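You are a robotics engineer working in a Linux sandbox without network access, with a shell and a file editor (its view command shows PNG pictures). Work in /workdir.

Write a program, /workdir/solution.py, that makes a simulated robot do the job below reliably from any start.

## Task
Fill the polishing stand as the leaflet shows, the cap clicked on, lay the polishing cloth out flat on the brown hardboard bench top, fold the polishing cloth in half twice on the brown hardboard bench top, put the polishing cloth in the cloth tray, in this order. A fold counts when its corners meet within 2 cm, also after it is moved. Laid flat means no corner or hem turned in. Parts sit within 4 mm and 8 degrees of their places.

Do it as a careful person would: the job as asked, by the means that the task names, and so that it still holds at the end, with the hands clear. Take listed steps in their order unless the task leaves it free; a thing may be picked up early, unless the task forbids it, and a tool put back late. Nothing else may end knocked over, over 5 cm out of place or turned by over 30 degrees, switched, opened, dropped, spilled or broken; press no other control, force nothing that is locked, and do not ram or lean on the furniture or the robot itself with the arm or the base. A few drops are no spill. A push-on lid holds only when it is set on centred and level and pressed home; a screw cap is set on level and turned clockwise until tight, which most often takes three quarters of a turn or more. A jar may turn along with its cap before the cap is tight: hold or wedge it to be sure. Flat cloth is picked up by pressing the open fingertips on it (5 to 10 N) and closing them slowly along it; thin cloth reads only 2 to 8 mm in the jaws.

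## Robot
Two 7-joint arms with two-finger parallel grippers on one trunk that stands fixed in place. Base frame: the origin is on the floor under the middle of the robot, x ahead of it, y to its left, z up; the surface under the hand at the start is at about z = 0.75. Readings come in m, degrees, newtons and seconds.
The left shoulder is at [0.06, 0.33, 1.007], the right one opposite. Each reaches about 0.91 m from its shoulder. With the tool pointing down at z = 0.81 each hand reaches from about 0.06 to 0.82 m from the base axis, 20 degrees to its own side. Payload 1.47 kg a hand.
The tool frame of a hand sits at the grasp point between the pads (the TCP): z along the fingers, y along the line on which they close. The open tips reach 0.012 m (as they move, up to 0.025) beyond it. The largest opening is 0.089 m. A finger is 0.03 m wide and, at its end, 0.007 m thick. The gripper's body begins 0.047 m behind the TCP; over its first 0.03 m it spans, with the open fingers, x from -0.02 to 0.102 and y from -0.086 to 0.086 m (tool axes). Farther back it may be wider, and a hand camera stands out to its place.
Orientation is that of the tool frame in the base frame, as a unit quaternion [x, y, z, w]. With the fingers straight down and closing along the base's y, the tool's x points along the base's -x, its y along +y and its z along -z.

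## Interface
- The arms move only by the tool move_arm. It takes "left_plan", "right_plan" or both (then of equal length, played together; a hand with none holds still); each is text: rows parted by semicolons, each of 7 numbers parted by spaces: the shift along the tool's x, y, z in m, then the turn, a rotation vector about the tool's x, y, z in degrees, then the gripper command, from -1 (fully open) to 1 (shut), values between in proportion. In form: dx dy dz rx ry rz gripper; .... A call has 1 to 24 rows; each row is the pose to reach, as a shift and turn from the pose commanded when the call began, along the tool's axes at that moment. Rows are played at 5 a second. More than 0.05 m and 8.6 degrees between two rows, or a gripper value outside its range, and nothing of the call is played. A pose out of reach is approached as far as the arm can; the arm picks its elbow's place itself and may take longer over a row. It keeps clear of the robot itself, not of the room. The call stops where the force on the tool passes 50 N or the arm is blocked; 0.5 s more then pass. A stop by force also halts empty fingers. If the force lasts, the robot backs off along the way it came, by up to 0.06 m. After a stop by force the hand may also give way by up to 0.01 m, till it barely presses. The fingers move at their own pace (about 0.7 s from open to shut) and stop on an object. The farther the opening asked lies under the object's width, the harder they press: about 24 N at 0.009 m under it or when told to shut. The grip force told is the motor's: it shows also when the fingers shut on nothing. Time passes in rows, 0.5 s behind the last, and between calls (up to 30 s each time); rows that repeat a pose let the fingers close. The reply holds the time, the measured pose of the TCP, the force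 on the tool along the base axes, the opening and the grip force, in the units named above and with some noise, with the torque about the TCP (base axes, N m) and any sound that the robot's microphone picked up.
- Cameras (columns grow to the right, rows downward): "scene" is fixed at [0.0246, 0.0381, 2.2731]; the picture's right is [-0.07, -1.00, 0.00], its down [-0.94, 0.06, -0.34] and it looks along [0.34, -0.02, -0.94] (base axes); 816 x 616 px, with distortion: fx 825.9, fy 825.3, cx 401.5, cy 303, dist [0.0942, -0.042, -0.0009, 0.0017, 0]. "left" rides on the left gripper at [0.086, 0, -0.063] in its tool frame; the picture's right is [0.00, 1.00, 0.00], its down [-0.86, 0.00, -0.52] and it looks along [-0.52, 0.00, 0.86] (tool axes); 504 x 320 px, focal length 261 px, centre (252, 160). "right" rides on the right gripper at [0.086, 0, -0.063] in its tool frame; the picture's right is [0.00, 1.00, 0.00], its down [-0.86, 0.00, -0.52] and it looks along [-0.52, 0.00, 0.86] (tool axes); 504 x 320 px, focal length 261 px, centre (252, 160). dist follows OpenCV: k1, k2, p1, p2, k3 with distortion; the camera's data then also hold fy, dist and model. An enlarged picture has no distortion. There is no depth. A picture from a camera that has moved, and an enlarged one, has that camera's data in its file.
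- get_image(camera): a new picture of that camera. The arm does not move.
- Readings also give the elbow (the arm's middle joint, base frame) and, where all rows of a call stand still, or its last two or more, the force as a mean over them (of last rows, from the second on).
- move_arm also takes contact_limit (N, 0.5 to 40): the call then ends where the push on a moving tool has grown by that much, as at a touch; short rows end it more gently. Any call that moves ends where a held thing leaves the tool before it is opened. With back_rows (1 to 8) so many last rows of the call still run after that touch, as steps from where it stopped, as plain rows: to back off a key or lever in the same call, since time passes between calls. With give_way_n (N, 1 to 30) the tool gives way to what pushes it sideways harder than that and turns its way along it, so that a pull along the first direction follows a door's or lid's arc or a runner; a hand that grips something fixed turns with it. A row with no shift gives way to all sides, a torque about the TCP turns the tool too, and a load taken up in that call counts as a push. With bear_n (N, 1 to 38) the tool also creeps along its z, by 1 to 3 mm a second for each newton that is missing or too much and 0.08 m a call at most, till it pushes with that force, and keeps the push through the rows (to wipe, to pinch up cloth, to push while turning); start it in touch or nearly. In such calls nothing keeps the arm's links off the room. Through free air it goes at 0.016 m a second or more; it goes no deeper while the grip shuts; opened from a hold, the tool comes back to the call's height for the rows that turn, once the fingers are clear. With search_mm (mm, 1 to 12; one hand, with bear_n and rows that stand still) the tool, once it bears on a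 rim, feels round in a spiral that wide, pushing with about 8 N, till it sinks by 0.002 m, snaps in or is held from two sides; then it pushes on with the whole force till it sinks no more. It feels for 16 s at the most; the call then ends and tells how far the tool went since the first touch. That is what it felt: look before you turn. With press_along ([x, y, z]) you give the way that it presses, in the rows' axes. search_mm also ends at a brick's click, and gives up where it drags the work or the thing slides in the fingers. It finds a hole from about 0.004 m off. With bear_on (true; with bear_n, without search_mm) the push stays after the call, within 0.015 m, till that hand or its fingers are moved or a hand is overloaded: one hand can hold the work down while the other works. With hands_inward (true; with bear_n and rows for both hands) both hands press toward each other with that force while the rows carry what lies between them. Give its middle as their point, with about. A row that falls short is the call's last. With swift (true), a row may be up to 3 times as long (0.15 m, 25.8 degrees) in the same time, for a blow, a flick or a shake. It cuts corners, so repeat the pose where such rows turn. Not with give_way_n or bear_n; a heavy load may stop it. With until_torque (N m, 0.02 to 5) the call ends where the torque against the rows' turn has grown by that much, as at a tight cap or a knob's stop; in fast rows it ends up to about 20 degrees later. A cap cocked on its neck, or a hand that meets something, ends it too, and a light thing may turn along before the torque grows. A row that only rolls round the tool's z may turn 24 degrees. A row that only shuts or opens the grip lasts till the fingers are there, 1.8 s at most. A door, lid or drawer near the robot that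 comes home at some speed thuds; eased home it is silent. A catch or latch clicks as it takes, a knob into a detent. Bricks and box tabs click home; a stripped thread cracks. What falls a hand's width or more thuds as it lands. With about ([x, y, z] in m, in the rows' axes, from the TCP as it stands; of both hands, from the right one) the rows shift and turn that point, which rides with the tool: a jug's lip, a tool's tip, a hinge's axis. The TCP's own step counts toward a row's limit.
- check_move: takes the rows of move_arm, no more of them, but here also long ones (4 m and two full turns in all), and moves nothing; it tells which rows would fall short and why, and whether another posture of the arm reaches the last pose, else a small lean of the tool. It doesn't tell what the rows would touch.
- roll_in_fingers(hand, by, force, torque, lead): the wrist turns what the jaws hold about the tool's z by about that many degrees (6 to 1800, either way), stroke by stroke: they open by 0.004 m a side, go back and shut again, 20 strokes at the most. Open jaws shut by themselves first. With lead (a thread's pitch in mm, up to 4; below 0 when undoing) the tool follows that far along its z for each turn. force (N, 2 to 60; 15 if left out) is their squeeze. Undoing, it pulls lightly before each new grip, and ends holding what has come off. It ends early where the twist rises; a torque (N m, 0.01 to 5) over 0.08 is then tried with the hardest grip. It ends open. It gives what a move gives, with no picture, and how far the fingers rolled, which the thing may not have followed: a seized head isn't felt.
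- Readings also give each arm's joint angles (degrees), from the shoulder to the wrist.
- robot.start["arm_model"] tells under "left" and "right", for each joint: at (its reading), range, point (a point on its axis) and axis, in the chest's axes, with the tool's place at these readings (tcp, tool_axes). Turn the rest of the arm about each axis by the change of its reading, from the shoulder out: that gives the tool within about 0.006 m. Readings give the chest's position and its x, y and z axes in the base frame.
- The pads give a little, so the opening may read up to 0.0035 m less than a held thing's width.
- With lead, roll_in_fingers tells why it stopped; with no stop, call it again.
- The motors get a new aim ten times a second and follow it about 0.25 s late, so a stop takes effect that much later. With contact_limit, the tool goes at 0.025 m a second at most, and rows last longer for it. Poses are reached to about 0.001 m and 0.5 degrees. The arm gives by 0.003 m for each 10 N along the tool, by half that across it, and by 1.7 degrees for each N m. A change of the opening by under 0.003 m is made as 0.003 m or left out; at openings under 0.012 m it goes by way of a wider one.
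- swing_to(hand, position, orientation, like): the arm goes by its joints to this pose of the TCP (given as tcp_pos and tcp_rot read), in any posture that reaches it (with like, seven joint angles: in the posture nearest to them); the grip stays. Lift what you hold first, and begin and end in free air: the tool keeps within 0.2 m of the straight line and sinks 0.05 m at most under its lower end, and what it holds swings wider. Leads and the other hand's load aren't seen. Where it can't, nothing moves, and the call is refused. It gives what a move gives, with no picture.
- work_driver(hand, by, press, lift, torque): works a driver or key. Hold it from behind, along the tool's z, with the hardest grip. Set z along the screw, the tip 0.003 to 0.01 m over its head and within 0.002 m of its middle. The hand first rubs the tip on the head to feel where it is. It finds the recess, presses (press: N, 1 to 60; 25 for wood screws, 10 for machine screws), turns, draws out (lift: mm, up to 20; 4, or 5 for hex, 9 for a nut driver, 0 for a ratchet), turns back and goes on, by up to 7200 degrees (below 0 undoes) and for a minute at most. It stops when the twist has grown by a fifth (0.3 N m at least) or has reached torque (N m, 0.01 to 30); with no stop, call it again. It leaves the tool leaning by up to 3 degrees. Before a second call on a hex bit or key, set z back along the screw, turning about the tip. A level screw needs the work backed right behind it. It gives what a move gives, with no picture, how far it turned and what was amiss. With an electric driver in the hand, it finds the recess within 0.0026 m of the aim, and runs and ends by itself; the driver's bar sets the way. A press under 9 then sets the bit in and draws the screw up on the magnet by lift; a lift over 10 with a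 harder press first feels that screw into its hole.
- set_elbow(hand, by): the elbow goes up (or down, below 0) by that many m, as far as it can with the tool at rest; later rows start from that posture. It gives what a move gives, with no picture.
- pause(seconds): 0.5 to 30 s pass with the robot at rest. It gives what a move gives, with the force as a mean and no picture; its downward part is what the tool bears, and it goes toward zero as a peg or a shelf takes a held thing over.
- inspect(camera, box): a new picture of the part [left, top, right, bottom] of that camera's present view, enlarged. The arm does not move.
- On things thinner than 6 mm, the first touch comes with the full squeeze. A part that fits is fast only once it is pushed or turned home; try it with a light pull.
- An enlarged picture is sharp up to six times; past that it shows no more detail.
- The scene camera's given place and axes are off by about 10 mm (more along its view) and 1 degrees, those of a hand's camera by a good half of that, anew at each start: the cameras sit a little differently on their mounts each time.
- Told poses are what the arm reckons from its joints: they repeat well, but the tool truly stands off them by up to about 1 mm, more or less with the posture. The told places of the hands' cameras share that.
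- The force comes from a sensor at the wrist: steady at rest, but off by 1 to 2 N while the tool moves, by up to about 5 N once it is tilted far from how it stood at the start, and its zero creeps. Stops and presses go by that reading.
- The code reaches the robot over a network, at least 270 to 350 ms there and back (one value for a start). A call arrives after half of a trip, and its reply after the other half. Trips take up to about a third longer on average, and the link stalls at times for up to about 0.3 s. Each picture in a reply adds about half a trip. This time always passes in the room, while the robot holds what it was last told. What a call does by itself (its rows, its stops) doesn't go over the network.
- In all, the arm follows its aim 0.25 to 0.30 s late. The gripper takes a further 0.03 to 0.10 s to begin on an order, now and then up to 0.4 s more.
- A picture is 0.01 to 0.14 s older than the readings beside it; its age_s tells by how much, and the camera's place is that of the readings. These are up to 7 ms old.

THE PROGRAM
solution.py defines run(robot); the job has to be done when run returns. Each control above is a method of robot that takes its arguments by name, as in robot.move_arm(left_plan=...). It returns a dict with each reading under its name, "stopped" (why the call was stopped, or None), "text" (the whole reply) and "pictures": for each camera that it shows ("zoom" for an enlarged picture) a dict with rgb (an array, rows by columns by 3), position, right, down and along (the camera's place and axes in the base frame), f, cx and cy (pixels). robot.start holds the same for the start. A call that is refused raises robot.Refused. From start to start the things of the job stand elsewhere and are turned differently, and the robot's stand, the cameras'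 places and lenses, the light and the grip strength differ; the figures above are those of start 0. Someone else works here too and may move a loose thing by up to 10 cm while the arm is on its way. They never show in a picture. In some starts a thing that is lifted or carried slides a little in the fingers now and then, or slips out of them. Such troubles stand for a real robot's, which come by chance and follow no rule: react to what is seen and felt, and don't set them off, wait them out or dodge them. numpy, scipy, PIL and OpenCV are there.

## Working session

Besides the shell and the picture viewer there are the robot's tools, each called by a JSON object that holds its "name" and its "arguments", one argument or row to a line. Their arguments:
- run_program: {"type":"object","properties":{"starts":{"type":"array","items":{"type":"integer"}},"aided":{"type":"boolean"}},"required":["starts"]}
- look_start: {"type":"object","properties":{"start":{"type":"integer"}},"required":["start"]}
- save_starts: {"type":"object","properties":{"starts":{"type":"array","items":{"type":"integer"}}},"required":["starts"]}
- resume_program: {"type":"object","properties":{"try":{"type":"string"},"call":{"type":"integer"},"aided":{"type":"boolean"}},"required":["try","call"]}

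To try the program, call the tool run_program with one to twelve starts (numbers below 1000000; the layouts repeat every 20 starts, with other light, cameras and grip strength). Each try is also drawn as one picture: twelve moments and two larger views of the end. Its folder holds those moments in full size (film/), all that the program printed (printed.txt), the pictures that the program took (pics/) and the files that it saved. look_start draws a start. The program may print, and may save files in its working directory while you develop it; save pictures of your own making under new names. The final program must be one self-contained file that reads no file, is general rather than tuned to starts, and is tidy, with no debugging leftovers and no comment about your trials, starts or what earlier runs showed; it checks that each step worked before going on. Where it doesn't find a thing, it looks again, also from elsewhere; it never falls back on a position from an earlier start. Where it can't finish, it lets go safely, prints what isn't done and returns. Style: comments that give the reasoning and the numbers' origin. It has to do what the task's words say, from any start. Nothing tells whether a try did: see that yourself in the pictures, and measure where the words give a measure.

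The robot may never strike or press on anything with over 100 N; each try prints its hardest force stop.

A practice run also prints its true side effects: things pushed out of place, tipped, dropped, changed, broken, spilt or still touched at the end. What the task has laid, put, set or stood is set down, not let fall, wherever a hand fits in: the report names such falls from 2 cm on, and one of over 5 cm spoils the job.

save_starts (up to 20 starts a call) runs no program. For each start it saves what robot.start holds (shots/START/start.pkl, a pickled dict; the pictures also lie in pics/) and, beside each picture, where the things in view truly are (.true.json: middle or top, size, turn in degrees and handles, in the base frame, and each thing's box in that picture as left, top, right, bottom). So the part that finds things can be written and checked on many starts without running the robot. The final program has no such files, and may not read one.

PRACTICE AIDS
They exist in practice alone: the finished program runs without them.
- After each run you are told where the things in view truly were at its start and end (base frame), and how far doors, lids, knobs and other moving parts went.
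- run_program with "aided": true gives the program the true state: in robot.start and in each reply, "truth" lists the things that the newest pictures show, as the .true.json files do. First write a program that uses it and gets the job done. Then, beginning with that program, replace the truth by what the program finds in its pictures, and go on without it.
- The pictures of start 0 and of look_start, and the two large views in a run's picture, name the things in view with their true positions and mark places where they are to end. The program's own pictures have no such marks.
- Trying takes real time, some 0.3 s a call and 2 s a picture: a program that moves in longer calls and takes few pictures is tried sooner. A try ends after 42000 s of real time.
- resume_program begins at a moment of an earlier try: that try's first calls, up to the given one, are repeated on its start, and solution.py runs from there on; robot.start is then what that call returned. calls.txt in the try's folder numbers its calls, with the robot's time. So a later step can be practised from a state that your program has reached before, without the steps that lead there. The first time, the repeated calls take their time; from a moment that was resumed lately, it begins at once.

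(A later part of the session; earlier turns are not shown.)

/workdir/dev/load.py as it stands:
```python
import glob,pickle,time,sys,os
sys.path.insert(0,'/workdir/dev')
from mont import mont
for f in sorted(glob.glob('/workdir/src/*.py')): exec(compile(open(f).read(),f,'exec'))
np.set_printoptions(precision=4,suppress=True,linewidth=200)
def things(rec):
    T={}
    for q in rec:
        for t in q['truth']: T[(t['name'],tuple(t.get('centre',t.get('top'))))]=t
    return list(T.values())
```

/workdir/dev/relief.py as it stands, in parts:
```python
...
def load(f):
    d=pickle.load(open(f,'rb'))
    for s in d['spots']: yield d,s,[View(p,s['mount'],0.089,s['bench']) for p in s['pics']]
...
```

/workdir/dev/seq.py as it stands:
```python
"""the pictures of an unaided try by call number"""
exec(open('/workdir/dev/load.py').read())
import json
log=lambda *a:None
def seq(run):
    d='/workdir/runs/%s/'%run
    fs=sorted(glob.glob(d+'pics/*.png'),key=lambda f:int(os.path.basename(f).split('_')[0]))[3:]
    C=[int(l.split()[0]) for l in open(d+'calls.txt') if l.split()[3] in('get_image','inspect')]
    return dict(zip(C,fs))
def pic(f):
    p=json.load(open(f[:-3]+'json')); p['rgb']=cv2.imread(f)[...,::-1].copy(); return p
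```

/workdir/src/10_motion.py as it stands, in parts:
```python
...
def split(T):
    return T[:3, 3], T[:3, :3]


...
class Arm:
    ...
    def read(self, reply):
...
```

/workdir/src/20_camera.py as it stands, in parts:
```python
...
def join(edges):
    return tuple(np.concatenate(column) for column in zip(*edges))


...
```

```bash
cd /workdir; cat dev/debug.py | head -70; sed -n 1,60p exp/lib3.py; cat exp/w4.py; awk '$1>=680 && $1<=735' runs/106_start209/calls.txt | awk '{printf "%s %s %s;", $1,$2,substr($4,1,4)}'
```

```text
import pickle, os, time
np.set_printoptions(precision=4, suppress=True, linewidth=200)
def dump(name, obj):
    pickle.dump(obj, open(name + '.pkl', 'wb'))
def truth(reply, name):
    return [t for t in reply.get('truth', []) if t['name'] == name]
def show(arm, tag=''):
    print(tag, arm.name, 'p', arm.p, 'yaw %.1f' % heading(arm.R[:, 0]), 'z', arm.R[:, 2], 'w %.4f' % arm.width, 'F', arm.force, 'q', arm.joints)
class Timed:
    def __init__(s, robot): s.r=robot; s.start=robot.start; s.Refused=robot.Refused; s.log=[]; s.clock=0
    def __getattr__(s, n):
        f=getattr(s.r,n)
        def g(**k):
            t=time.time(); r=f(**k); c=r.get('clock',s.clock)
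            s.log.append((n,round(time.time()-t,1),round(c-s.clock,1))); s.clock=c
            return r
        return g
_log = open('log.txt', 'w')
def log(*a):
    print(*a, file=_log); _log.flush()
def show(arm, tag=''):
    log(tag, arm.name, 'p', arm.p, 'yaw %.1f' % heading(arm.R[:, 0]), 'w %.4f' % arm.width, 'F', arm.force, 'q', arm.joints.round().astype(int))
def resume_start(robot):
    """a resumed program's start lacks the arm model"""
    if 'arm_model' not in robot.start:
        robot.start['arm_model'] = pickle.load(open('/workdir/shots/0/start.pkl', 'rb'))['arm_model']
        if 'left_tcp_pos' not in robot.start:
            robot.start.update(robot.pause(seconds=0.5))
def cloth_truth(robot, tag, camera='scene'):
    r = robot.get_image(camera=camera); c = truth(r, 'polishing cloth')
    if c: log(tag, 'own', c[0]['own_corners'], 'open', c[0]['lies_open'], 'top', c[0]['top_z'], {k:v for k,v in c[0].items() if k not in ('own_corners','lies_open','top_z','name','corners')})
    return (c[0] if c else None), r

REC=[]
def record(robot):
    """keep every picture with the truth beside it; log stops"""
    look, play = Rig.look, Rig.play
    class Tap:
        def __init__(s): s.start=robot.start; s.Refused=robot.Refused; s.n=0; s.last=None
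        def __getattr__(s, name):
            f=getattr(robot,name)
            def g(**k):
                try: r=f(**k)
                except robot.Refused as e:
                    log('   REFUSED',name,e); raise
                s.n+=1; s.last=r
                if r.get('stopped') and 'contact_limit' not in k and 'search_mm' not in k: log('   STOP call',s.n,r['stopped'][:110])
                if 'heard' in r.get('text',''): log('   HEARD call',s.n,r.get('heard'),[l for l in r['text'].split('\n') if 'heard' in l])
                return r
            return g
    tap=Tap()
    def look2(rig, arm):
        v=look(rig,arm); r=tap.last
        REC.append(dict(n=tap.n,arm=arm.name,pic=r['pictures'][arm.name],w=arm.width,truth=r.get('truth',[]),mount=arm.mount.copy(),bench=arm.bench))
        return v
    Rig.look=look2
    return tap

START_NO={(0.444, 0.3534): 0, (0.4466, 0.2643): 1, (0.3981, 0.3147): 2, (0.4156, 0.4625): 3, (0.2696, 0.6718): 4, (0.382, 0.2616): 5, (0.3504, 0.4794): 6, (0.4366, 0.459): 7, (0.3668, 0.4252): 8, (0.4635, 0.4424): 9, (0.4086, 0.2178): 10, (0.3868, 0.2539): 11, (0.4096, 0.4556): 12, (0.3576, 0.2939): 13, (0.3585, 0.293): 14, (0.4745, 0.3374): 15, (0.4254, 0.4139): 16, (0.4508, 0.2736): 17, (0.4539, 0.4523): 18, (0.3817, 0.262): 19}
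KNOWN={9: ([0.0035, -0.0018, 0.0229, -0.0064, 0.0025, -0.0015], [0.0024, 0.0001, 0.0194, -0.0029, 0.0046, 0.0081], [0.5843, 0.4941, 0.7499]), 8: ([0.0027, -0.0024, 0.0037, 0.0023, -0.0011, -0.0001], [0.0043, 0.0018, 0.005, -0.0115, 0.0068, 0.0024], [0.635, 0.5453, 0.7493]), 7: ([-0.0069, 0.0035, -0.004, -0.0045, -0.0096, 0.0035], [-0.0011, -0.0082, -0.0055, 0.008, -0.0088, 0.0033], [0.5349, 0.5437, 0.7496]), 1: ([0.0038, -0.0044, 0.0007, -0.0043, 0.0072, 0.0057], [0.0012, -0.0053, 0.0081, 0.0004, 0.0001, -0.0174], [0.5834, 0.3451, 0.7503]), 0: ([0.0001, 0.004, -0.0035, -0.0121, 0.0007, -0.0014], [-0.0038, 0.0015, 0.0036, 0.0011, -0.0076, 0.0024], [0.5847, 0.3448, 0.7503]), 5: ([-0.0018, -0.0022, 0.0058, 0.0114, 0.0087, 0.0011], [-0.0042, 0.0005, 0.0047, 0.002, 0.0036, 0.0105], [0.5856, 0.3452, 0.7506]), 2: ([0.0001, -0.0001, 0.0092, 0.0046, -0.0127, -0.0071], [0.0027, 0.0049, 0.0024, -0.0055, -0.0057, 0.003], [0.5341, 0.3951, 0.7504]), 11: ([0.0013, -0.001, 0.0083, 0.0016, -0.0007, -0.0066], [0.0041, -0.0022, -0.0041, -0.0076, -0.0023, 0.0016], [0.634, 0.3455, 0.7501]), 4: ([-0.0006, 0.0042, 0.0036, 0.0008, 0.0077, 0.0074], [-0.0035, -0.0016, -0.002, -0.001, -0.0031, 0.0107], [0.6362, 0.394, 0.7498]), 10: ([-0.0005, 0.0011, 0.0034, 0.0008, -0.006, -0.0057], [-0.0009, 0.0022, 0.0077, 0.0023, 0.0063, 0.0046], [0.6351, 0.3458, 0.7503]), 6: ([0.0034, -0.003, -0.0003, 0.0078, 0.011, -0.0148], [-0.0006, -0.0074, 0.0115, -0.0095, -0.0021, -0.0025], [0.6358, 0.5457, 0.7504]), 12: ([0.0015, 0.0035, 0.0174, -0.0057, 0.0011, 0.0021], [-0.0002, -0.001, -0.0016, -0.0039, 0.0112, -0.0158], [0.5848, 0.4443, 0.7506])}
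def start_no(robot):
    p=np.array(robot.start['left_tcp_pos'][:2]); return min(START_NO.items(),key=lambda e:np.linalg.norm(p-e[0]))[1]
def clear_parts(rig,kit):
    """experiment only: move the parts near the cloth to the far left"""
    L=rig.left; z=kit.z; s=kit.stand.T[:2,3]; b=s+[0.065,-0.335]; filler=Filler(kit)
    P=sorted([t for t in kit.loose if t.T[1,3]-b[1]<0.27],key=lambda t:-t.shape.height)
    for t in P:
        g=filler.plain_grasp(t) if kit.stands(t) else filler.righting_grasp(t)
        if g is None: continue
        p,R=split(t.T@g.pose); opening=g.opening
        free=[b+[x,y] for y in np.arange(0.58,0.3,-0.02) for x in np.arange(-0.1,-0.31,-0.02)]
        free=[q for q in free if min(np.linalg.norm(q-o.T[:2,3]) for o in kit.loose)>0.075 and np.linalg.norm(kit.stand.cloud[:,:2]-q,axis=1).min()>0.06 and np.linalg.norm(q-L.shoulder)>0.27]
        q=free[0] if free else b+[0.15,0.6]
        rig.travel({L:(p+0.06*UP,R,opening)},z+0.15,0.048); rig.go(L,p,step=0.01); rig.set_grip(L,0)
        d=at(q-t.T[:2,3],0); R2=R if L.reaches(p+d,R) else tool(0)
        rig.travel({L:(p+d+0.04*UP,R2,None)},z+0.17,0.048); rig.go(L,p+d+0.002*UP,step=0.008); rig.set_grip(L,t.shape.width+0.012)
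        rig.go(L,at(L.p,z+0.16),step=0.03); t.T=frame(d)@t.T
    log('cleared',len(P),rig.reply['clock'])
class Watch:
    n=0; tag='heap'; C=None; open=0
def true_cloth():
    c=[t for q in REC[-2:] for t in q['truth'] if t['name']=='polishing cloth']
    return c[0] if c else None
def watch(s,o):
    REC[-1]['tag']=Watch.tag; REC[-1]['site']=s.site; REC[-1]['z']=s.z; Watch.n+=1; c=true_cloth()
    ch=Chart(o.middle-0.23,o.middle+0.23,0.001); v=o.views[-1]; pts=ch.points(s.z+0.002)
    im=v.sample(v.rgb,pts)[...,::-1].copy()
    cv2.polylines(im,[ch.pixel(o.points).round().astype(np.int32)],True,(255,0,0),1)
    F=lambda a:' '.join('%.0f'%(1000*x) for x in a)
    if o.share>0.05:
        for k in o.corners: cv2.circle(im,tuple(ch.pixel(k.xy).astype(int).tolist()),7,(0,0,255),2 if k.flaw<1.6 else 1)
        log('LOOK',Watch.tag,'t=%.0f n=%d r=%.0f'%(s.rig.reply['clock'],s.rig.robot.n,(time.time()-T0)/60),'area %.3f'%(o.area/SIDE**2),'sides',F(o.sides),'diag',F(o.diagonals),'box',F(o.axes(X)[2:]),'wav',F([o.waviness]),'whole',o.whole,'flat',o.is_flat(0.007),'flaws',*['%.1f'%k.flaw for k in o.corners if k.flaw<3])
    if c:
        C=np.array(c['own_corners']); Watch.C=C; D=lambda i,j:np.linalg.norm(C[i]-C[j]); Watch.open=c['lies_open']
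        for q in C: cv2.circle(im,tuple(ch.pixel(q).astype(int).tolist()),3,(0,160,0),-1)
        log('  TRUE open',c['lies_open'],'top %.0f'%(1000*c['top_z']-750),'sides',F([D(i,(i+1)%4) for i in range(4)]),'diag',F([D(0,2),D(1,3)]),'at',((C-at(o.middle,0.75))*1000).round().astype(int).tolist())
    cv2.imwrite('top_%02d_%s.png'%(Watch.n,Watch.tag),im[::-1,::-1]); dump('rec',REC); Watch.tag='again'
    return o
T0=time.time()
_look=Workplace.look; _lat=Workplace.look_at_tray
Workplace.look=lambda s,*a:watch(s,_look(s,*a))
def watched_tray(s):
    o=_lat(s)
    if Watch.tag=='stow': watch(s,o); log('  beyond tray %.1f'%(1000*s.beyond_tray(o.points).max()))
    return o
Workplace.look_at_tray=watched_tray
def tagged(cls,name):
    f=getattr(cls,name)
    def g(s,*a,**k):
        Watch.tag=name; return f(s,*a,**k)
    setattr(cls,name,g)
for _c,_n in((Spreader,'spread'),(Spreader,'gather'),(Spreader,'pull'),(Spreader,'brush'),(Workplace,'swivel'),(Folder,'drape'),(Folder,'carry'),(Stower,'stow')): tagged(_c,_n)
SHOTS=[]
def snap(rig,arm,tag):
    im=rig.robot.inspect(camera=arm.name,box=[152,160,352,315])['pictures']['zoom']['rgb']
    cv2.imwrite('z_%02d_%02d_%s.png'%(Watch.n,len(SHOTS),tag),cv2.resize(np.ascontiguousarray(im[...,::-1]),(360,279),interpolation=cv2.INTER_AREA)); SHOTS.append(tag)
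def cloth_only(rig):
    rig.swing(rig.right,np.array([0.35,-0.35,1.10]),tool(0,0))
    bench=Bench(); kit=Kit(rig,bench); kit.begin(); clear_parts(rig,kit)
    c=Workplace(rig,bench,kit.stand,np.concatenate([kit.stand.cloud,moved(kit.stand.T@frame(at(RING,0.02)),BOTTLE.cloud),bench.leaflet]))
    c.begin(); return c
class Late(Exception): pass
LIMIT=90
def gaps(C): return np.sort(spatial.distance.pdist(C))*1000
_watch=watch
def watch(s,o):
    tag=Watch.tag; _watch(s,o); Watch.o=o
    if Watch.C is not None and o.share<0.62 and (tag in('drape','carry','swivel','stow','ruck','feels_even')):
        Watch.gap=gaps(Watch.C)[-1]; apex=min(o.box,key=lambda xy:np.linalg.norm(xy-Watch.C[:,:2].mean(0))); out=unit(apex-o.box.mean(0))
        log('  GAPS',tag,'#%d'%Watch.n,'half',o.is_folded(1),'quarter',o.is_folded(2),gaps(Watch.C).round(),'xy %.0f'%gaps(Watch.C[:,:2])[-1],
            *['(%.0f %.0f %.0f)'%(1000*(q[:2]-apex)@out,1000*(q[:2]-apex)@left_of(out),1000*(q[2]-s.z)) for q in Watch.C if o.share<0.35])
    if (time.time()-T0)/60>LIMIT and tag in('spread','gather','pull','brush'): raise Late()
    return o
def watched_tray(s):
    o=_lat(s)
    if Watch.tag in('stow','ruck') or Watch.force: watch(s,o); log('  beyond tray %.1f'%(1000*s.beyond_tray(o.points).max()))
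    return o
Watch.force=False
Workplace.look_at_tray=watched_tray
tagged(Corners,'ruck')
def keep(s,o,arm,corners,views):
    out=[dict(xy=xy,arm=arm.name,mount=arm.mount,bench=arm.bench,pics=[dict(rgb=v.rgb,f=v.f,cx=v.centre[0],cy=v.centre[1],position=v.told_place,right=v.told_axes[:,0],down=v.told_axes[:,1],along=v.told_axes[:,2]) for v in vs]) for xy,vs in zip(corners,zip(*views))]
    if o.share<0.6: dump('rel_%02d_stack'%Watch.n,dict(spots=out,z=s.z,C=Watch.C,box=o.box,points=o.points,middle=o.box.mean(0)))
Corners.spy=keep
_twice=Folder.twice
def twice(s,o):
    log('FLAT t=%.0f skew %.1f'%(s.rig.reply['clock'],1000*s.skew(o)),'call',s.rig.robot.n); return _twice(s,o)
Folder.twice=twice
_meet=Corners.meet
def meet(s,o,level):
    r=_meet(s,o,level); log('SETTLED' if r else 'REJECTED','tray' if level>s.z else 'stack','GAP %.0f'%Watch.gap,'#%d'%Watch.n,'call',s.rig.robot.n); return r
Corners.meet=meet
def true_parts(tag):
    seen={}
    for q in REC[-10:]:
        for t in q['truth']:
            if any(w in t['name'] for w in('bar','wheel','alloy','cap')): seen[t['name'],tuple(t['centre'])]=t
    log('  TRUTH',tag,[(t['name'][-5:],t['centre'],t.get('tilt')) for t in seen.values() if t.get('tilt',0)>3 or t['foot_top_z'][0]<0.756])
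def run(robot):
    import traceback
    job=Job(record(robot)); rig=job.rig; Watch.gap=0
    _s=Kit.survey
    def survey(s,turned):
        log('SURVEY t=%.0f'%rig.reply['clock']); _s(s,turned); true_parts('survey'); dump('rec',REC)
    Kit.survey=survey
    try:
        c=job.fill_stand(); log('FILLED t=%.0f r=%.0f'%(rig.reply['clock'],(time.time()-T0)/60)); dump('rec',REC)
        while True:
            job.do_cloth(c)
            log('DONE t=%.0f r=%.0f GAP %.0f'%(rig.reply['clock'],(time.time()-T0)/60,Watch.gap))
            if (time.time()-T0)/60>LIMIT-22: break
            job.done=1
    except Exception:
        log(traceback.format_exc())
    job.clear_hands()
    log('end',job.done,rig.reply['clock'],'cpu %.0f real %.0f'%(time.process_time(),(time.time()-T0)/60)); dump('rec',REC)
680 1712.4 get_;681 1713.0 get_;682 1718.6 move;683 1719.0 get_;684 1721.4 move;685 1723.5 move;686 1726.2 move;687 1728.0 move;688 1731.6 move;689 1736.2 move;690 1737.5 move;691 1740.2 move;692 1742.1 move;693 1746.7 move;694 1750.4 swin;695 1754.8 move;696 1755.2 get_;697 1755.7 get_;698 1759.8 move;699 1760.1 get_;700 1762.6 move;701 1764.6 move;702 1765.9 move;703 1767.8 move;704 1770.6 move;705 1773.9 move;706 1774.9 move;707 1775.3 get_;708 1775.8 get_;709 1781.2 move;710 1781.5 get_;711 1784.0 move;712 1786.1 move;713 1787.4 move;714 1789.2 move;715 1792.7 move;716 1795.2 move;717 1795.6 get_;718 1796.1 get_;719 1801.8 move;720 1802.1 get_;721 1804.6 move;722 1806.6 move;723 1809.3 move;724 1812.0 move;725 1815.4 move;726 1819.9 move;727 1821.2 move;728 1824.7 move;729 1826.3 move;730 1828.3 move;731 1833.0 move;732 1833.4 get_;733 1833.9 get_;734 1839.5 move;735 1839.8 get_;
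```

```bash
cd /workdir; cat > /tmp/c.py <<'E'
import pickle,glob,os,numpy as np
R=pickle.load(open('/workdir/runs/105_start189/rec.pkl','rb'))
print(type(R),len(R)); 
x=R[len(R)//2] if isinstance(R,list) else R
print(type(x), [ (k,type(v)) for k,v in x.items()] if isinstance(x,dict) else [type(v) for v in x])
print(str(x)[:1500])
E
python3 /tmp/c.py
```

```text
<class 'list'> 246
<class 'dict'> [('n', <class 'int'>), ('arm', <class 'str'>), ('pic', <class 'dict'>), ('w', <class 'float'>), ('truth', <class 'list'>), ('mount', <class 'numpy.ndarray'>), ('bench', <class 'numpy.ndarray'>)]
{'n': 481, 'arm': 'right', 'pic': {'position': array([ 0.4485, -0.0267,  1.15  ]), 'right': array([ 6.0e-04, -1.0e+00,  3.1e-03]), 'down': array([-9.974e-01, -4.000e-04,  7.220e-02]), 'along': array([-0.0722, -0.0031, -0.9974]), 'f': 260.8, 'cx': 252.0, 'cy': 160.0, 'age_s': 0.039, 'rgb': array([[[155, 113,  80],
        [154, 110,  81],
        [155, 110,  82],
        ...,
        [160, 121,  97],
        [159, 121,  96],
        [156, 121,  96]],

       [[157, 112,  83],
        [156, 109,  82],
        [154, 109,  83],
        ...,
        [160, 123,  98],
        [160, 123,  98],
        [161, 122,  99]],

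       [[156, 110,  83],
        [157, 111,  83],
        [156, 111,  83],
        ...,
        [160, 122,  98],
        [160, 122,  97],
        [165, 126, 101]],

       ...,

       [[ 64,  60,  60],
        [ 60,  58,  59],
        [ 61,  57,  59],
        ...,
        [ 47,  44,  47],
        [ 46,  44,  44],
        [ 47,  45,  46]],

       [[ 63,  59,  61],
        [ 58,  55,  58],
        [ 61,  57,  58],
        ...,
        [ 48,  45,  47],
        [ 46,  45,  46],
        [ 48,  46,  47]],

       [[ 64,  60,  58],
        [ 59,  56,  56],
        [ 62,  59,  57],
        ...,
        [ 47,  46,  47],
        [ 46,  45,  47],
        [ 50,  46,  48]]], shape=(320, 504, 3), dtype=uint8)}, 'w': 0.0883, 'truth': [{'name': 'compound bar', 'centre': [0.619, 0.58, 0.788], 'size': [0.025, 0.025, 0.06], 'yaw': -90.0, 'tilt': 0, 'foot_top_z': [0.758, 0.818]}, {'nam
```

```bash
cd /workdir; cat > /tmp/c.py <<'E'
import pickle,glob,os,numpy as np
for d in sorted(glob.glob('/workdir/runs/10[0-5]_*'))+sorted(glob.glob('/workdir/runs/09[5-9]_*')):
    try: R=pickle.load(open(d+'/rec.pkl','rb'))
    except Exception: continue
    last={}; out=[]; ns=0
    for i,q in enumerate(R):
        ns+=q.get('tag')=='spread'
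        for t in q['truth']:
            if t['name'] in('cloth tray','polishing stand'):
                c=np.array(t['centre'][:2]); k=t['name'][-4:]
                if k in last and np.linalg.norm(c-last[k][0])>0.0035:
                    tag=next((r['tag'] for r in R[i:i+3] if 'tag' in r),'-')
                    out.append('%s n%d-%d %s d=%s yaw%+.0f'%(k,last[k][2],q['n'],tag,((c-last[k][0])*1000).round().astype(int).tolist(),t['yaw']-last[k][1]))
                last[k]=(c,t['yaw'],q['n'])
    n=int(d.split('start')[1])
    print(os.path.basename(d),'L%d'%(n%20),'spreads',ns,'; '.join(out))
E
python3 /tmp/c.py | cut -c1-420
```

```text
100_start139 L19 spreads 4 
101_start139 L19 spreads 6 
102_start139 L19 spreads 0 
103_start140 L0 spreads 27 
103_start141 L1 spreads 29 
103_start142 L2 spreads 28 
103_start143 L3 spreads 27 
103_start144 L4 spreads 27 
103_start145 L5 spreads 26 
103_start146 L6 spreads 26 tray n799-809 gather d=[-217, 186] yaw-4; tray n814-824 gather d=[28, 41] yaw-3; tray n827-839 spread d=[-5, -13] yaw-1; tray n844-853 gather d=[0, 6] yaw-1; tray n856-879 spread d=[3, -7] yaw+3
103_start147 L7 spreads 30 
103_start148 L8 spreads 23 
103_start150 L10 spreads 23 
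103_start151 L11 spreads 26 
103_start152 L12 spreads 2 
104_start153 L13 spreads 18 tand n188-194 - d=[2, 4] yaw-2
104_start154 L14 spreads 28 tand n156-162 - d=[2, 3] yaw-2
104_start155 L15 spreads 29 
104_start156 L16 spreads 30 tand n185-191 - d=[2, 3] yaw-2; tray n852-864 carry d=[-3, -28] yaw-4
104_start157 L17 spreads 33 tand n189-195 - d=[2, 3] yaw-2
104_start158 L18 spreads 44 
104_start159 L19 spreads 21 
104_start161 L1 spreads 28 
104_start164 L4 spreads 21 
104_start166 L6 spreads 41 
104_start168 L8 spreads 20 tray n998-1010 carry d=[3, -32] yaw+2
104_start169 L9 spreads 14 tray n8-31 - d=[0, -8] yaw+2; tand n290-296 - d=[3, 4] yaw-2; tray n929-943 carry d=[5, -30] yaw+3
105_start167 L7 spreads 32 tand n158-164 - d=[3, 3] yaw-1
105_start174 L14 spreads 22 
105_start175 L15 spreads 25 tand n158-164 - d=[3, 2] yaw-1
105_start176 L16 spreads 18 
105_start177 L17 spreads 40 
105_start178 L18 spreads 19 
105_start179 L19 spreads 30 
105_start180 L0 spreads 32 
105_start181 L1 spreads 34 tand n188-194 - d=[4, 4] yaw-2
105_start186 L6 spreads 34 
105_start188 L8 spreads 29 tand n91-97 - d=[-1, -6] yaw+0; tand n108-113 - d=[-4, 4] yaw-2; tand n113-119 - d=[-2, -5] yaw-1
105_start189 L9 spreads 31 tray n8-31 - d=[-1, -5] yaw+2
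095_start110 L10 spreads 0 
096_start110 L10 spreads 0 
097_start110 L10 spreads 0 
098_start110 L10 spreads 0 
099_start120 L0 spreads 30 
099_start121 L1 spreads 36 
099_start122 L2 spreads 25 
099_start128 L8 spreads 30 
099_start129 L9 spreads 33 tray n258-271 spread d=[0, -5] yaw+2
099_start133 L13 spreads 26 
099_start134 L14 spreads 26 
099_start135 L15 spreads 25 
099_start136 L16 spreads 33 
099_start137 L17 spreads 35 
099_start138 L18 spreads 24 
099_start139 L19 spreads 27 
```

```bash
cd /workdir; cat > /tmp/a.py <<'E'
exec(open('/workdir/dev/seq.py').read())
S=seq('106_start209')
ks=(681,683,697,699,708,710,718,720,733)
ims=[]
for k in ks:
    im=cv2.imread(S[k]); cv2.putText(im,str(k),(5,20),0,0.7,(255,255,255),2); ims.append(im)
    p=json.load(open(S[k][:-3]+'json')); print(k,os.path.basename(S[k]),np.round(p['position'],3),np.round(p['along'],2))
cv2.imwrite('/workdir/v/t209.png',np.vstack([np.hstack(ims[i:i+3]) for i in (0,3,6)]))
E
python3 /tmp/a.py; ls runs/106_start209/film; awk '$1>=620 && $1<=681' runs/106_start209/calls.txt | awk '{printf "%s %.1f %s;", $1,$2-p,substr($4,1,1); p=$2}'
```

```text
681 741_right.png [0.494 0.062 1.201] [-0.12  0.   -0.99]
683 743_right.png [0.354 0.134 0.91 ] [ 0.04 -0.52 -0.85]
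697 757_right.png [0.495 0.062 1.198] [-0.13 -0.   -0.99]
699 759_right.png [0.434 0.057 0.912] [-0.51  0.   -0.86]
708 769_right.png [0.494 0.062 1.2  ] [-0.13 -0.   -0.99]
710 771_right.png [0.7   0.065 0.912] [-0.52 -0.   -0.85]
718 779_right.png [0.494 0.063 1.201] [-0.13  0.   -0.99]
720 781_right.png [0.339 0.136 0.907] [ 0.04 -0.56 -0.83]
733 794_right.png [0.494 0.062 1.2  ] [-0.12  0.   -0.99]
00_0s.png
01_95s.png
02_177s.png
03_371s.png
04_573s.png
05_996s.png
06_1235s.png
07_1686s.png
08_2080s.png
09_2841s.png
10_3319s.png
11_3771s.png
620 1549.6 g;621 10.9 m;622 1.4 m;623 0.4 g;624 2.4 m;625 2.6 m;626 2.7 m;627 2.0 m;628 4.7 m;629 4.9 m;630 1.2 m;631 2.7 m;632 1.9 m;633 4.7 m;634 1.0 m;635 0.4 g;636 0.5 g;637 6.7 m;638 0.3 g;639 2.5 m;640 2.0 m;641 2.7 m;642 1.9 m;643 5.1 m;644 1.3 m;645 4.8 m;646 2.8 m;647 1.9 m;648 4.7 m;649 0.3 g;650 0.5 g;651 6.6 m;652 0.3 g;653 2.5 m;654 2.1 m;655 2.6 m;656 1.9 m;657 4.4 m;658 5.3 m;659 2.6 m;660 1.9 m;661 4.1 m;662 2.3 s;663 4.7 m;664 1.0 m;665 0.4 g;666 0.5 g;667 6.7 m;668 0.3 g;669 2.5 m;670 2.1 m;671 2.7 m;672 2.0 m;673 4.3 m;674 1.3 m;675 5.0 m;676 2.7 m;677 1.8 m;678 4.7 m;679 1.3 m;680 0.3 g;681 0.6 g;
```

View /workdir/v/t209.png

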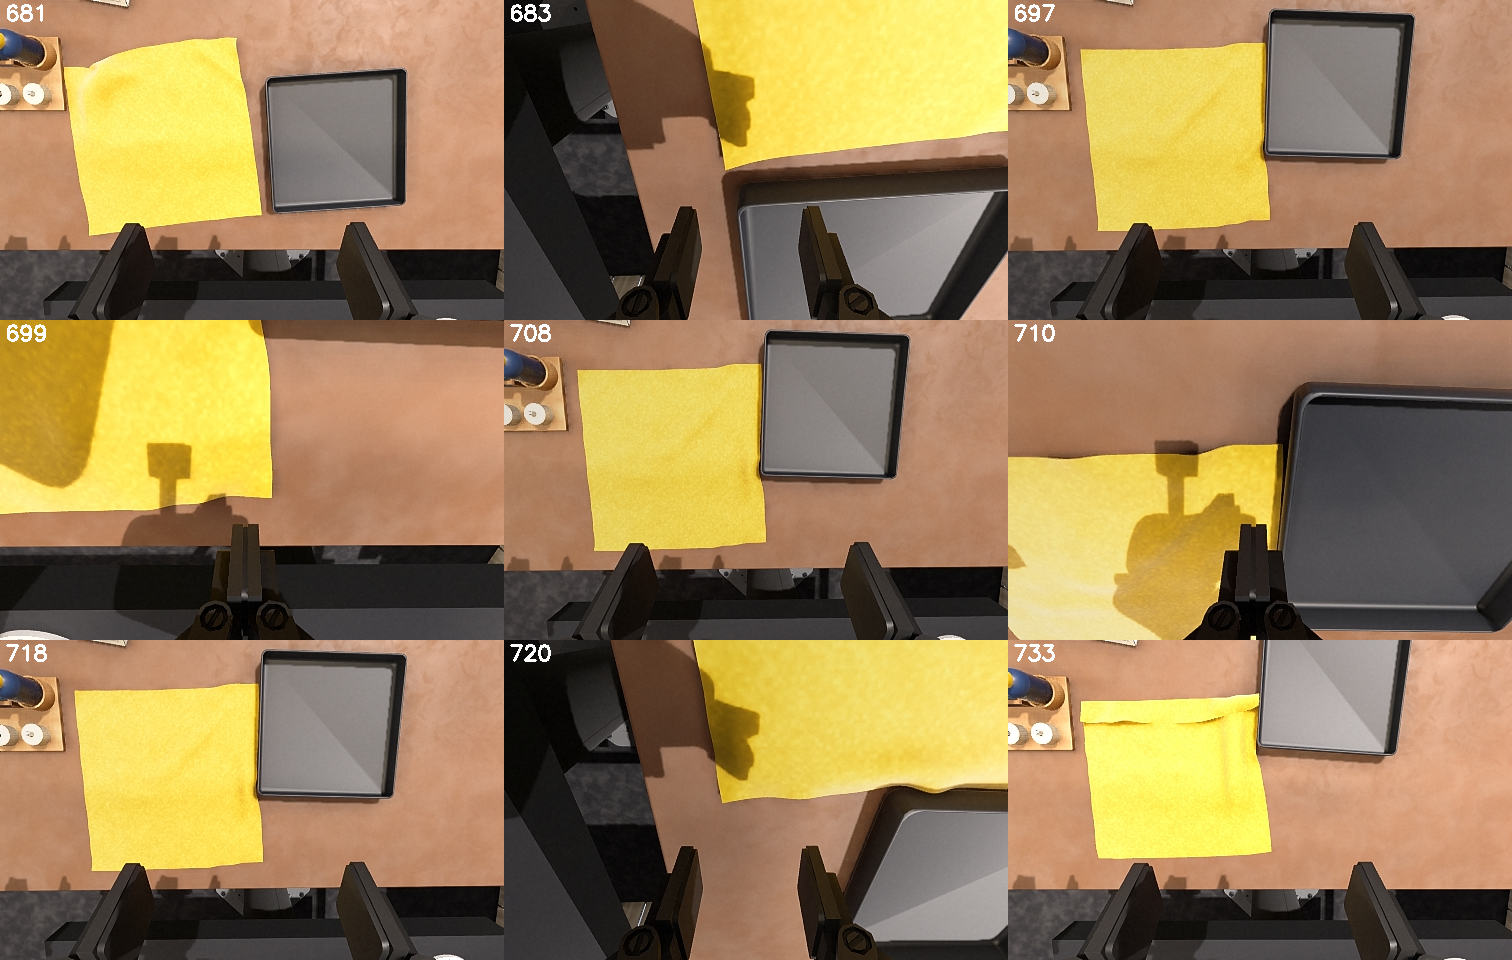

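```bash
cd /workdir; for d in runs/10[345]_*; do n=${d##*start}; echo "L$((n%20)) $(grep -m1 '^site' $d/log.txt | cut -c1-70) | $(grep -m1 '^tray' $d/log.txt | cut -c1-42) spreads $(grep -c '  spread sense' $d/log.txt) flats $(grep -c '^FLAT' $d/log.txt) strokes $(grep -c 'stroke' $d/log.txt) noway $(grep -c 'no way' $d/log.txt)"; done | sed 's/\([0-9]\.[0-9]\{3\}\)[0-9]*/\1/g' | sort -V; sed -n 105,279p src/30_shapes.py
```

```text
L0 site [0.535 0.002] [ 0.04 -0.01] -0.025 | tray [ 0.582 -0.376] 53.910 0 spreads 27 flats 4 strokes 0 noway 2
L0 site [0.536 0.000] [ 0.04  -0.005] -0.032 | tray [ 0.584 -0.374] 53.917 0 spreads 32 flats 4 strokes 0 noway 0
L1 site [0.508 0.032] [0.01 0.02] -0.181 | tray [ 0.425 -0.290] 81.210 0 spreads 34 flats 4 strokes 0 noway 0
L1 site [0.513 0.032] [0.02 0.02] -0.183 | tray [ 0.427 -0.289 ] 81.195 0 spreads 28 flats 3 strokes 0 noway 4
L1 site [0.515 0.035] [0.02  0.025] -0.191 | tray [ 0.426 -0.289] 81.271 0 spreads 29 flats 6 strokes 0 noway 0
L2 site [0.435 0.054] [-0.01  -0.005] -0.153 | tray [ 0.491 -0.304] 66.386 0 spreads 28 flats 6 strokes 0 noway 0
L3 site [0.435 0.116] [-0.01   0.005] -0.309 | tray [ 0.546 -0.21  ] 84.504 0 spreads 27 flats 5 strokes 0 noway 4
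L4 site [0.555 0.064] [0.01  0.005] -0.072 | tray [ 0.623 -0.290] 69.339 0 spreads 21 flats 4 strokes 0 noway 1
L4 site [0.565 0.064] [0.02  0.005] -0.076 | tray [ 0.622 -0.288] 69.652 0 spreads 27 flats 2 strokes 0 noway 3
L5 site [0.495 0.043] [0.    0.035] -0.390 | tray [ 0.482  -0.282] 17.010  spreads 26 flats 5 strokes 0 noway 4
L6 site [0.517 0.231] [-0.03  0.02] -0.461 | tray [ 0.622 -0.077] 4.420 0 spreads 41 flats 1 strokes 0 noway 2
L6 site [0.524 0.225] [-0.02   0.015] -0.460 | tray [ 0.624 -0.077] 4.226 0 spreads 26 flats 3 strokes 0 noway 7
L6 site [0.526 0.230] [-0.02  0.02] -0.478 | tray [ 0.626  -0.075] 2.631  spreads 34 flats 2 strokes 14 noway 5
L7 site [0.453 0.194] [ 0.01  -0.015] -0.126 | tray [ 0.409 -0.179 ] 19.917  spreads 30 flats 1 strokes 0 noway 2
L7 site [0.459 0.190] [ 0.01 -0.02] -0.109 | tray [ 0.412 -0.184] 19.832 0 spreads 32 flats 4 strokes 10 noway 3
L8 site [0.520 0.226] [-0.02   0.025] -0.554 | tray [ 0.458 -0.072] -2.249  spreads 29 flats 5 strokes 14 noway 6
L8 site [0.525 0.229] [-0.02  0.02] -0.476 | tray [ 0.456 -0.071] -2.146  spreads 20 flats 3 strokes 0 noway 2
L8 site [0.525 0.231] [-0.02  0.02] -0.471 | tray [ 0.458 -0.071] -2.284 spreads 23 flats 1 strokes 0 noway 8
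L9 site [0.496 0.204] [0.   0.04] -0.781 | tray [ 0.471 -0.086] 4.156 0 spreads 14 flats 2 strokes 0 noway 5
L9 site [0.496 0.205] [0.   0.05] -1.043 | tray [ 0.47   -0.084] 3.584 0 spreads 31 flats 3 strokes 22 noway 9
L10 site [ 0.555 -0.010] [ 0.01 -0.02] -0.038 | tray [ 0.644 -0.378] 78.876 0. spreads 23 flats 4 strokes 0 noway 3
L11 site [0.536  0.010] [-0.01 -0.  ] -0.113 | tray [ 0.566 -0.329] 8.001 0.7 spreads 26 flats 4 strokes 0 noway 0
L12 site [0.515 0.106 ] [ 0.02  -0.005] -0.061 | tray [ 0.519 -0.227] 85.315 0 spreads 2 flats 1 strokes 0 noway 0
L13 site [0.435 0.072] [-0.01  0.01] -0.254 | tray [ 0.463 -0.274] 27.336  spreads 18 flats 3 strokes 0 noway 1
L14 site [ 0.495 -0.009] [ 0.   -0.02] -0.052 | tray [ 0.594 -0.395] 27.401 0 spreads 28 flats 5 strokes 0 noway 3
L14 site [ 0.501 -0.007] [ 0.01 -0.02] -0.052 | tray [ 0.595 -0.395] 27.345 0 spreads 22 flats 6 strokes 8 noway 0
L15 site [0.459 0.046] [0.01  0.035] -0.397 | tray [ 0.533 -0.280] 19.775  spreads 25 flats 4 strokes 5 noway 0
L15 site [0.464 0.045] [0.02  0.035] -0.425 | tray [ 0.533 -0.279] 19.916  spreads 29 flats 3 strokes 0 noway 3
L16 site [0.484 0.186] [0.04 0.02] -0.190 | tray [ 0.393 -0.134] 7.961 0 spreads 30 flats 3 strokes 0 noway 3
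L16 site [0.487 0.183] [0.04  0.025] -0.200 | tray [ 0.393 -0.137] 8.406 0 spreads 18 flats 5 strokes 1 noway 3
L17 site [0.574 0.105] [-0.02   0.045] -0.892 | tray [ 0.707 -0.195 ] 83.305 0 spreads 40 flats 2 strokes 26 noway 5
L17 site [0.574 0.106] [-0.02  0.04] -0.845 | tray [ 0.709  -0.191] 83.791 0 spreads 33 flats 3 strokes 0 noway 5
L18 site [0.573 0.085] [-0.02 -0.02] -0.191 | tray [ 0.576 -0.256] 84.544 0 spreads 44 flats 2 strokes 0 noway 1
L18 site [0.576 0.086] [-0.02  -0.025] -0.196 | tray [ 0.577 -0.257] 85.315 0 spreads 19 flats 5 strokes 26 noway 1
L19 site [0.454 0.027] [ 0.01  -0.035] -0.032 | tray [ 0.470 -0.355] 15.155  spreads 21 flats 3 strokes 0 noway 0
L19 site [0.458 0.024] [ 0.01  -0.035] -0.031 | tray [ 0.469  -0.356] 15.140  spreads 30 flats 5 strokes 14 noway 0
PLATE_TOP, BLOCK_TOP, RING_TOP, PEG_TOP = 0.008, 0.030, 0.032, 0.038
POCKETS = [(0.032, y) for y in (0.090, 0.048, 0.006, -0.036)]               # in the order of BARS
PEGS = [(-0.034, y) for y in (0.081, 0.027, -0.027, -0.081)]
RING = (0.030, -0.084)
STAND = Shape("stand", "wood",
              [box_corners([-0.0595, -0.1145, 0.002], [0.0595, 0.1145, 0.0075]),
               box_corners([0.011, -0.057, PLATE_TOP], [0.053, 0.111, BLOCK_TOP]),
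               lathe((0.0245, PLATE_TOP), (0.0245, RING_TOP), xy=RING)],
              [rectangle([0.032, 0.027], 0.021, 0.084, BLOCK_TOP), circle(RING, 0.0245, RING_TOP)]
              + [rectangle(xy, 0.0145, 0.0145, BLOCK_TOP) for xy in POCKETS]
              + [circle(xy, 0.0026, PEG_TOP - 0.001, 12) for xy in PEGS], 360)
TRAY_FLOOR = 0.004
TRAY_HALF, TRAY_TOP = 0.115, 0.030
TRAY = Shape("tray", "grey", [np.concatenate([lathe((0.008, 0.002), (0.008, TRAY_TOP), xy=xy) for xy in
                                              rectangle([0, 0], TRAY_HALF - 0.008, TRAY_HALF - 0.008, 0)])], [], 90)


def fit_pose(shape, T, views, slack, reaches=(0.004, 0.002, 0.001), axes=None):
    """Refine a thing's pose until its model's edges lie on the pictures'.

    `slack` tells how far it may shift (m) along and turn (radians) about each
    of `axes`, the base's by default. Returns the pose and the share of the
    model's edge that is found where it should be.
    """
    slack = np.asarray(slack, float)
    free = slack > 0
    axes = np.eye(3) if axes is None else axes
    pivot = moved(T, shape.waist)

    def pose(x):
        step = np.zeros(6)
        step[free] = x * slack[free]
        R = Rotation.from_rotvec(axes @ step[3:]).as_matrix()
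        return frame(pivot + axes @ step[:3] - R @ pivot, R) @ T

    def misfit(x, found):
        now = pose(x)
        return np.concatenate([((view.project(moved(now, points)) - pixels) * across).sum(axis=1)
                               for view, points, pixels, across, _ in found])

    x = np.zeros(free.sum())
    for reach in reaches:
        found, now = [], pose(x)
        for view in views:
            points, tangents = shape.edges(view, now)
            if len(points) > 5:
                found.append((view, points, *find_edges(view, moved(now, points), tangents @ now[:3, :3].T, reach)))
        if not found:
            return T, 0.0
        # Steps of colour under 12 grey levels are grain; from 36 on they count in full.
        weight = np.clip((np.concatenate([entry[4] for entry in found]) - 12) / 24, 0, 1)
        pixel = np.mean([view.f / np.linalg.norm(view.place - pivot) for view, *_ in found])
        scale = max(0.6, 0.4 * reach * pixel)
        for _ in range(4):
            error = misfit(x, found)
            J = np.array([(misfit(x + 1e-3 * e, found) - error) / 1e-3 for e in np.eye(len(x))]).T
            w = weight / (scale ** 2 + error ** 2)
            x = x - np.linalg.solve(J.T @ (J * w[:, None]) + np.eye(len(x)), J.T @ (w * error) + x)
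    return pose(x), float(np.mean(weight * (np.abs(misfit(x, found)) < max(1.0, 0.0008 * pixel))))


ON_BENCH = (0.01, 0.01, 0, 0, 0, 0.3)       # slack of a thing that rests on a level top
ANYHOW = (0.01, 0.01, 0.01, 0.3, 0.3, 0.3)  # and of one that has fallen on other things


def colour_match(shape, T, views):
    """How much of the thing's outline has its colour, less how much of the strip round it has."""
    matches = []
    for view in views:
        body = shape.silhouette(view, T)
        core = cv2.erode(body, np.ones((3, 3), np.uint8)) * view.clear > 0
        strip = (cv2.dilate(body, np.ones((11, 11), np.uint8)) - cv2.dilate(body, np.ones((5, 5), np.uint8)))
        if core.sum() > min(0.5 * body.sum(), 4000) > 10:
            matches.append([mask[core].mean() - mask[strip > 0].mean() for mask in map(view.mask, shape.shades)])
    return float(np.mean(matches, axis=0).max()) if matches else 0.0


def votes(views, colour, chart, z):
    """For each cell at height z, the share of the views that show the colour there."""
    points = chart.points(z)
    seen = sum(view.sample(view.clear, points) for view in views)
    return sum(view.sample(view.mask(colour) * view.clear, points) for view in views) / np.maximum(seen, 1.5)


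def peaks(score, chart, least, apart, count):
    """The best places of a chart, at least `apart` from each other."""
    score, places = score.copy(), []
    while len(places) < count and score.max() > least:
        i, j = np.unravel_index(score.argmax(), score.shape)
        places.append(chart.place([j, i]))
        cv2.circle(score, (int(j), int(i)), round(apart / chart.cell), -1.0, -1)
    return places


def disc_mean(image, chart, outer, inner=0.0):
    n = math.ceil(outer / chart.cell)
    radius = np.hypot(*np.mgrid[-n:n + 1, -n:n + 1]) * chart.cell
    kernel = ((radius <= outer) & (radius >= inner)).astype(np.float32)
    return cv2.filter2D(image, -1, kernel / kernel.sum())


def best_pose(shape, guesses, views, slack=ON_BENCH, reaches=(0.004, 0.002, 0.001), axes=None):
    """The best fit from several first guesses, rated by edges and colour alike."""
    fits = [fit_pose(shape, T, views, slack, reaches, axes) for T in guesses]
    T, edges = max(fits, key=lambda fit: fit[1])
    return T, math.sqrt(edges * max(colour_match(shape, T, views), 0.0))


def nearest_views(views, point, count=3):
    showing = [view for view in views if view.sees(np.asarray(point), 12)]
    return sorted(showing, key=lambda view: np.linalg.norm(view.place - point))[:count]


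def find_standing(shape, views, chart, z, within, count):
    """Poses and ratings of upright parts: columns of the colour with none round their tops."""
    top = min(shape.height - 0.003, 0.06)
    radius, scores, found = shape.width / 2, [], []
    for shade in shape.shades:
        levels = [votes(views, shade, chart, z + h) for h in (0.35 * top, top)]
        scores.append(disc_mean(np.minimum(*levels), chart, 0.8 * radius)
                      - disc_mean(levels[1], chart, 1.4 * radius + 0.008, 1.4 * radius + 0.002))
    for xy in peaks(np.max(scores, axis=0) * within, chart, 0.15, shape.width, count):
        yaws = range(0, shape.symmetry, 22) if shape.symmetry else [0]
        found.append(best_pose(shape, [frame(at(xy, z), turn(UP, yaw)) for yaw in yaws],
                               nearest_views(views, at(xy, z + top))))
    return found


def fallen_poses(shape, middle, tilts):
    """First guesses for a part that lies or leans about a middle; only the bottle's ends differ."""
    return [frame(middle, turn(UP, yaw) @ turn([0, 1, 0], tilt)) @ frame(-shape.waist)
            for tilt in tilts for yaw in range(0, 180 if tilt == 90 and shape is not BOTTLE else 360,
                                               20 if tilt == 90 else 60 if tilt else 360)]


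def find_fallen(shape, views, chart, z, within, count, tilts=(90, 25)):
    """Poses and ratings of parts that lie on the bench or on other things: lone spots of the colour."""
    heights = min(shape.width, shape.height) / 2 + np.arange(0.002, 0.062, 0.007)
    reach = math.hypot(shape.width, shape.height) / 2
    levels = [votes(views, shade, chart, z + height) for shade in shape.shades for height in heights]
    scores = [disc_mean(level, chart, 0.4 * shape.width) - disc_mean(level, chart, reach + 0.008, reach) for level in levels]
    found = []
    for xy in peaks(np.max(scores, axis=0) * within, chart, 0.3, reach, count):
        # A tall spot scores at several heights; its middle is at the middle one.
        column = np.array([chart.lookup(score, xy[None])[0] for score in scores])
        middles = [at(xy, z + np.tile(heights, len(shape.shades))[column > 0.9 * column.max()].mean())]
        # A long one scores all along, so the middle of its whole patch is tried as well.
        labels = ndimage.label(levels[column.argmax()] > 0.7)[0]
        patch = labels == labels[tuple(chart.pixel(xy)[::-1].round().astype(int))]
        centre = chart.points(middles[0][2])[patch].mean(axis=0)
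        middles += [centre] * (0.004 < math.dist(centre, middles[0]) < reach)
        found.append(max((best_pose(shape, fallen_poses(shape, middle, tilts), nearest_views(views, middle, 4), ANYHOW)
                          for middle in middles), key=lambda fit: fit[1]))
    return found


def find_fixture(shape, views, chart, z, within):
    """Pose and rating of the stand or the tray: a rectangle of its colour on the bench."""
    colour = votes(views, shape.colour, chart, z + 0.015) * within
    half = shape.points[:, :2].max(axis=0)
    n = math.ceil((np.linalg.norm(half) + 0.02) / chart.cell)
    offsets = np.stack(np.mgrid[-n:n + 1, -n:n + 1], -1) * chart.cell
    options = []
    for yaw in range(0, min(shape.symmetry, 180), 5):
        beyond = (np.abs(offsets @ turn(UP, yaw)[:2, :2]) - half).max(axis=-1)
        inside, around = beyond < 0, (beyond > 0.004) & (beyond < 0.02)
        score = cv2.filter2D(colour, -1, (inside / inside.sum() - 0.5 * around / around.sum()).astype(np.float32),
                             borderType=cv2.BORDER_CONSTANT)
        options.append((score.max(), yaw, peaks(score, chart, -1.0, 0.1, 1)[0]))
    _, yaw, xy = max(options, key=lambda option: option[0])
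    guesses = [frame(at(xy, z), turn(UP, yaw + flip)) for flip in ((0, 180) if shape.symmetry > 180 else (0,))]
    # What stands on it may hide its middle, so a view counts by how much of its rim it shows.
    rim = moved(guesses[0], polyline(rectangle([0, 0], *half, 0), 0.02)[0])
    views = sorted((view for view in views if view.sees(rim).mean() > 0.4), key=lambda view: math.dist(view.place, at(xy, z)))
    return best_pose(shape, guesses, views[:4], reaches=(0.01, 0.005, 0.002, 0.001))
```

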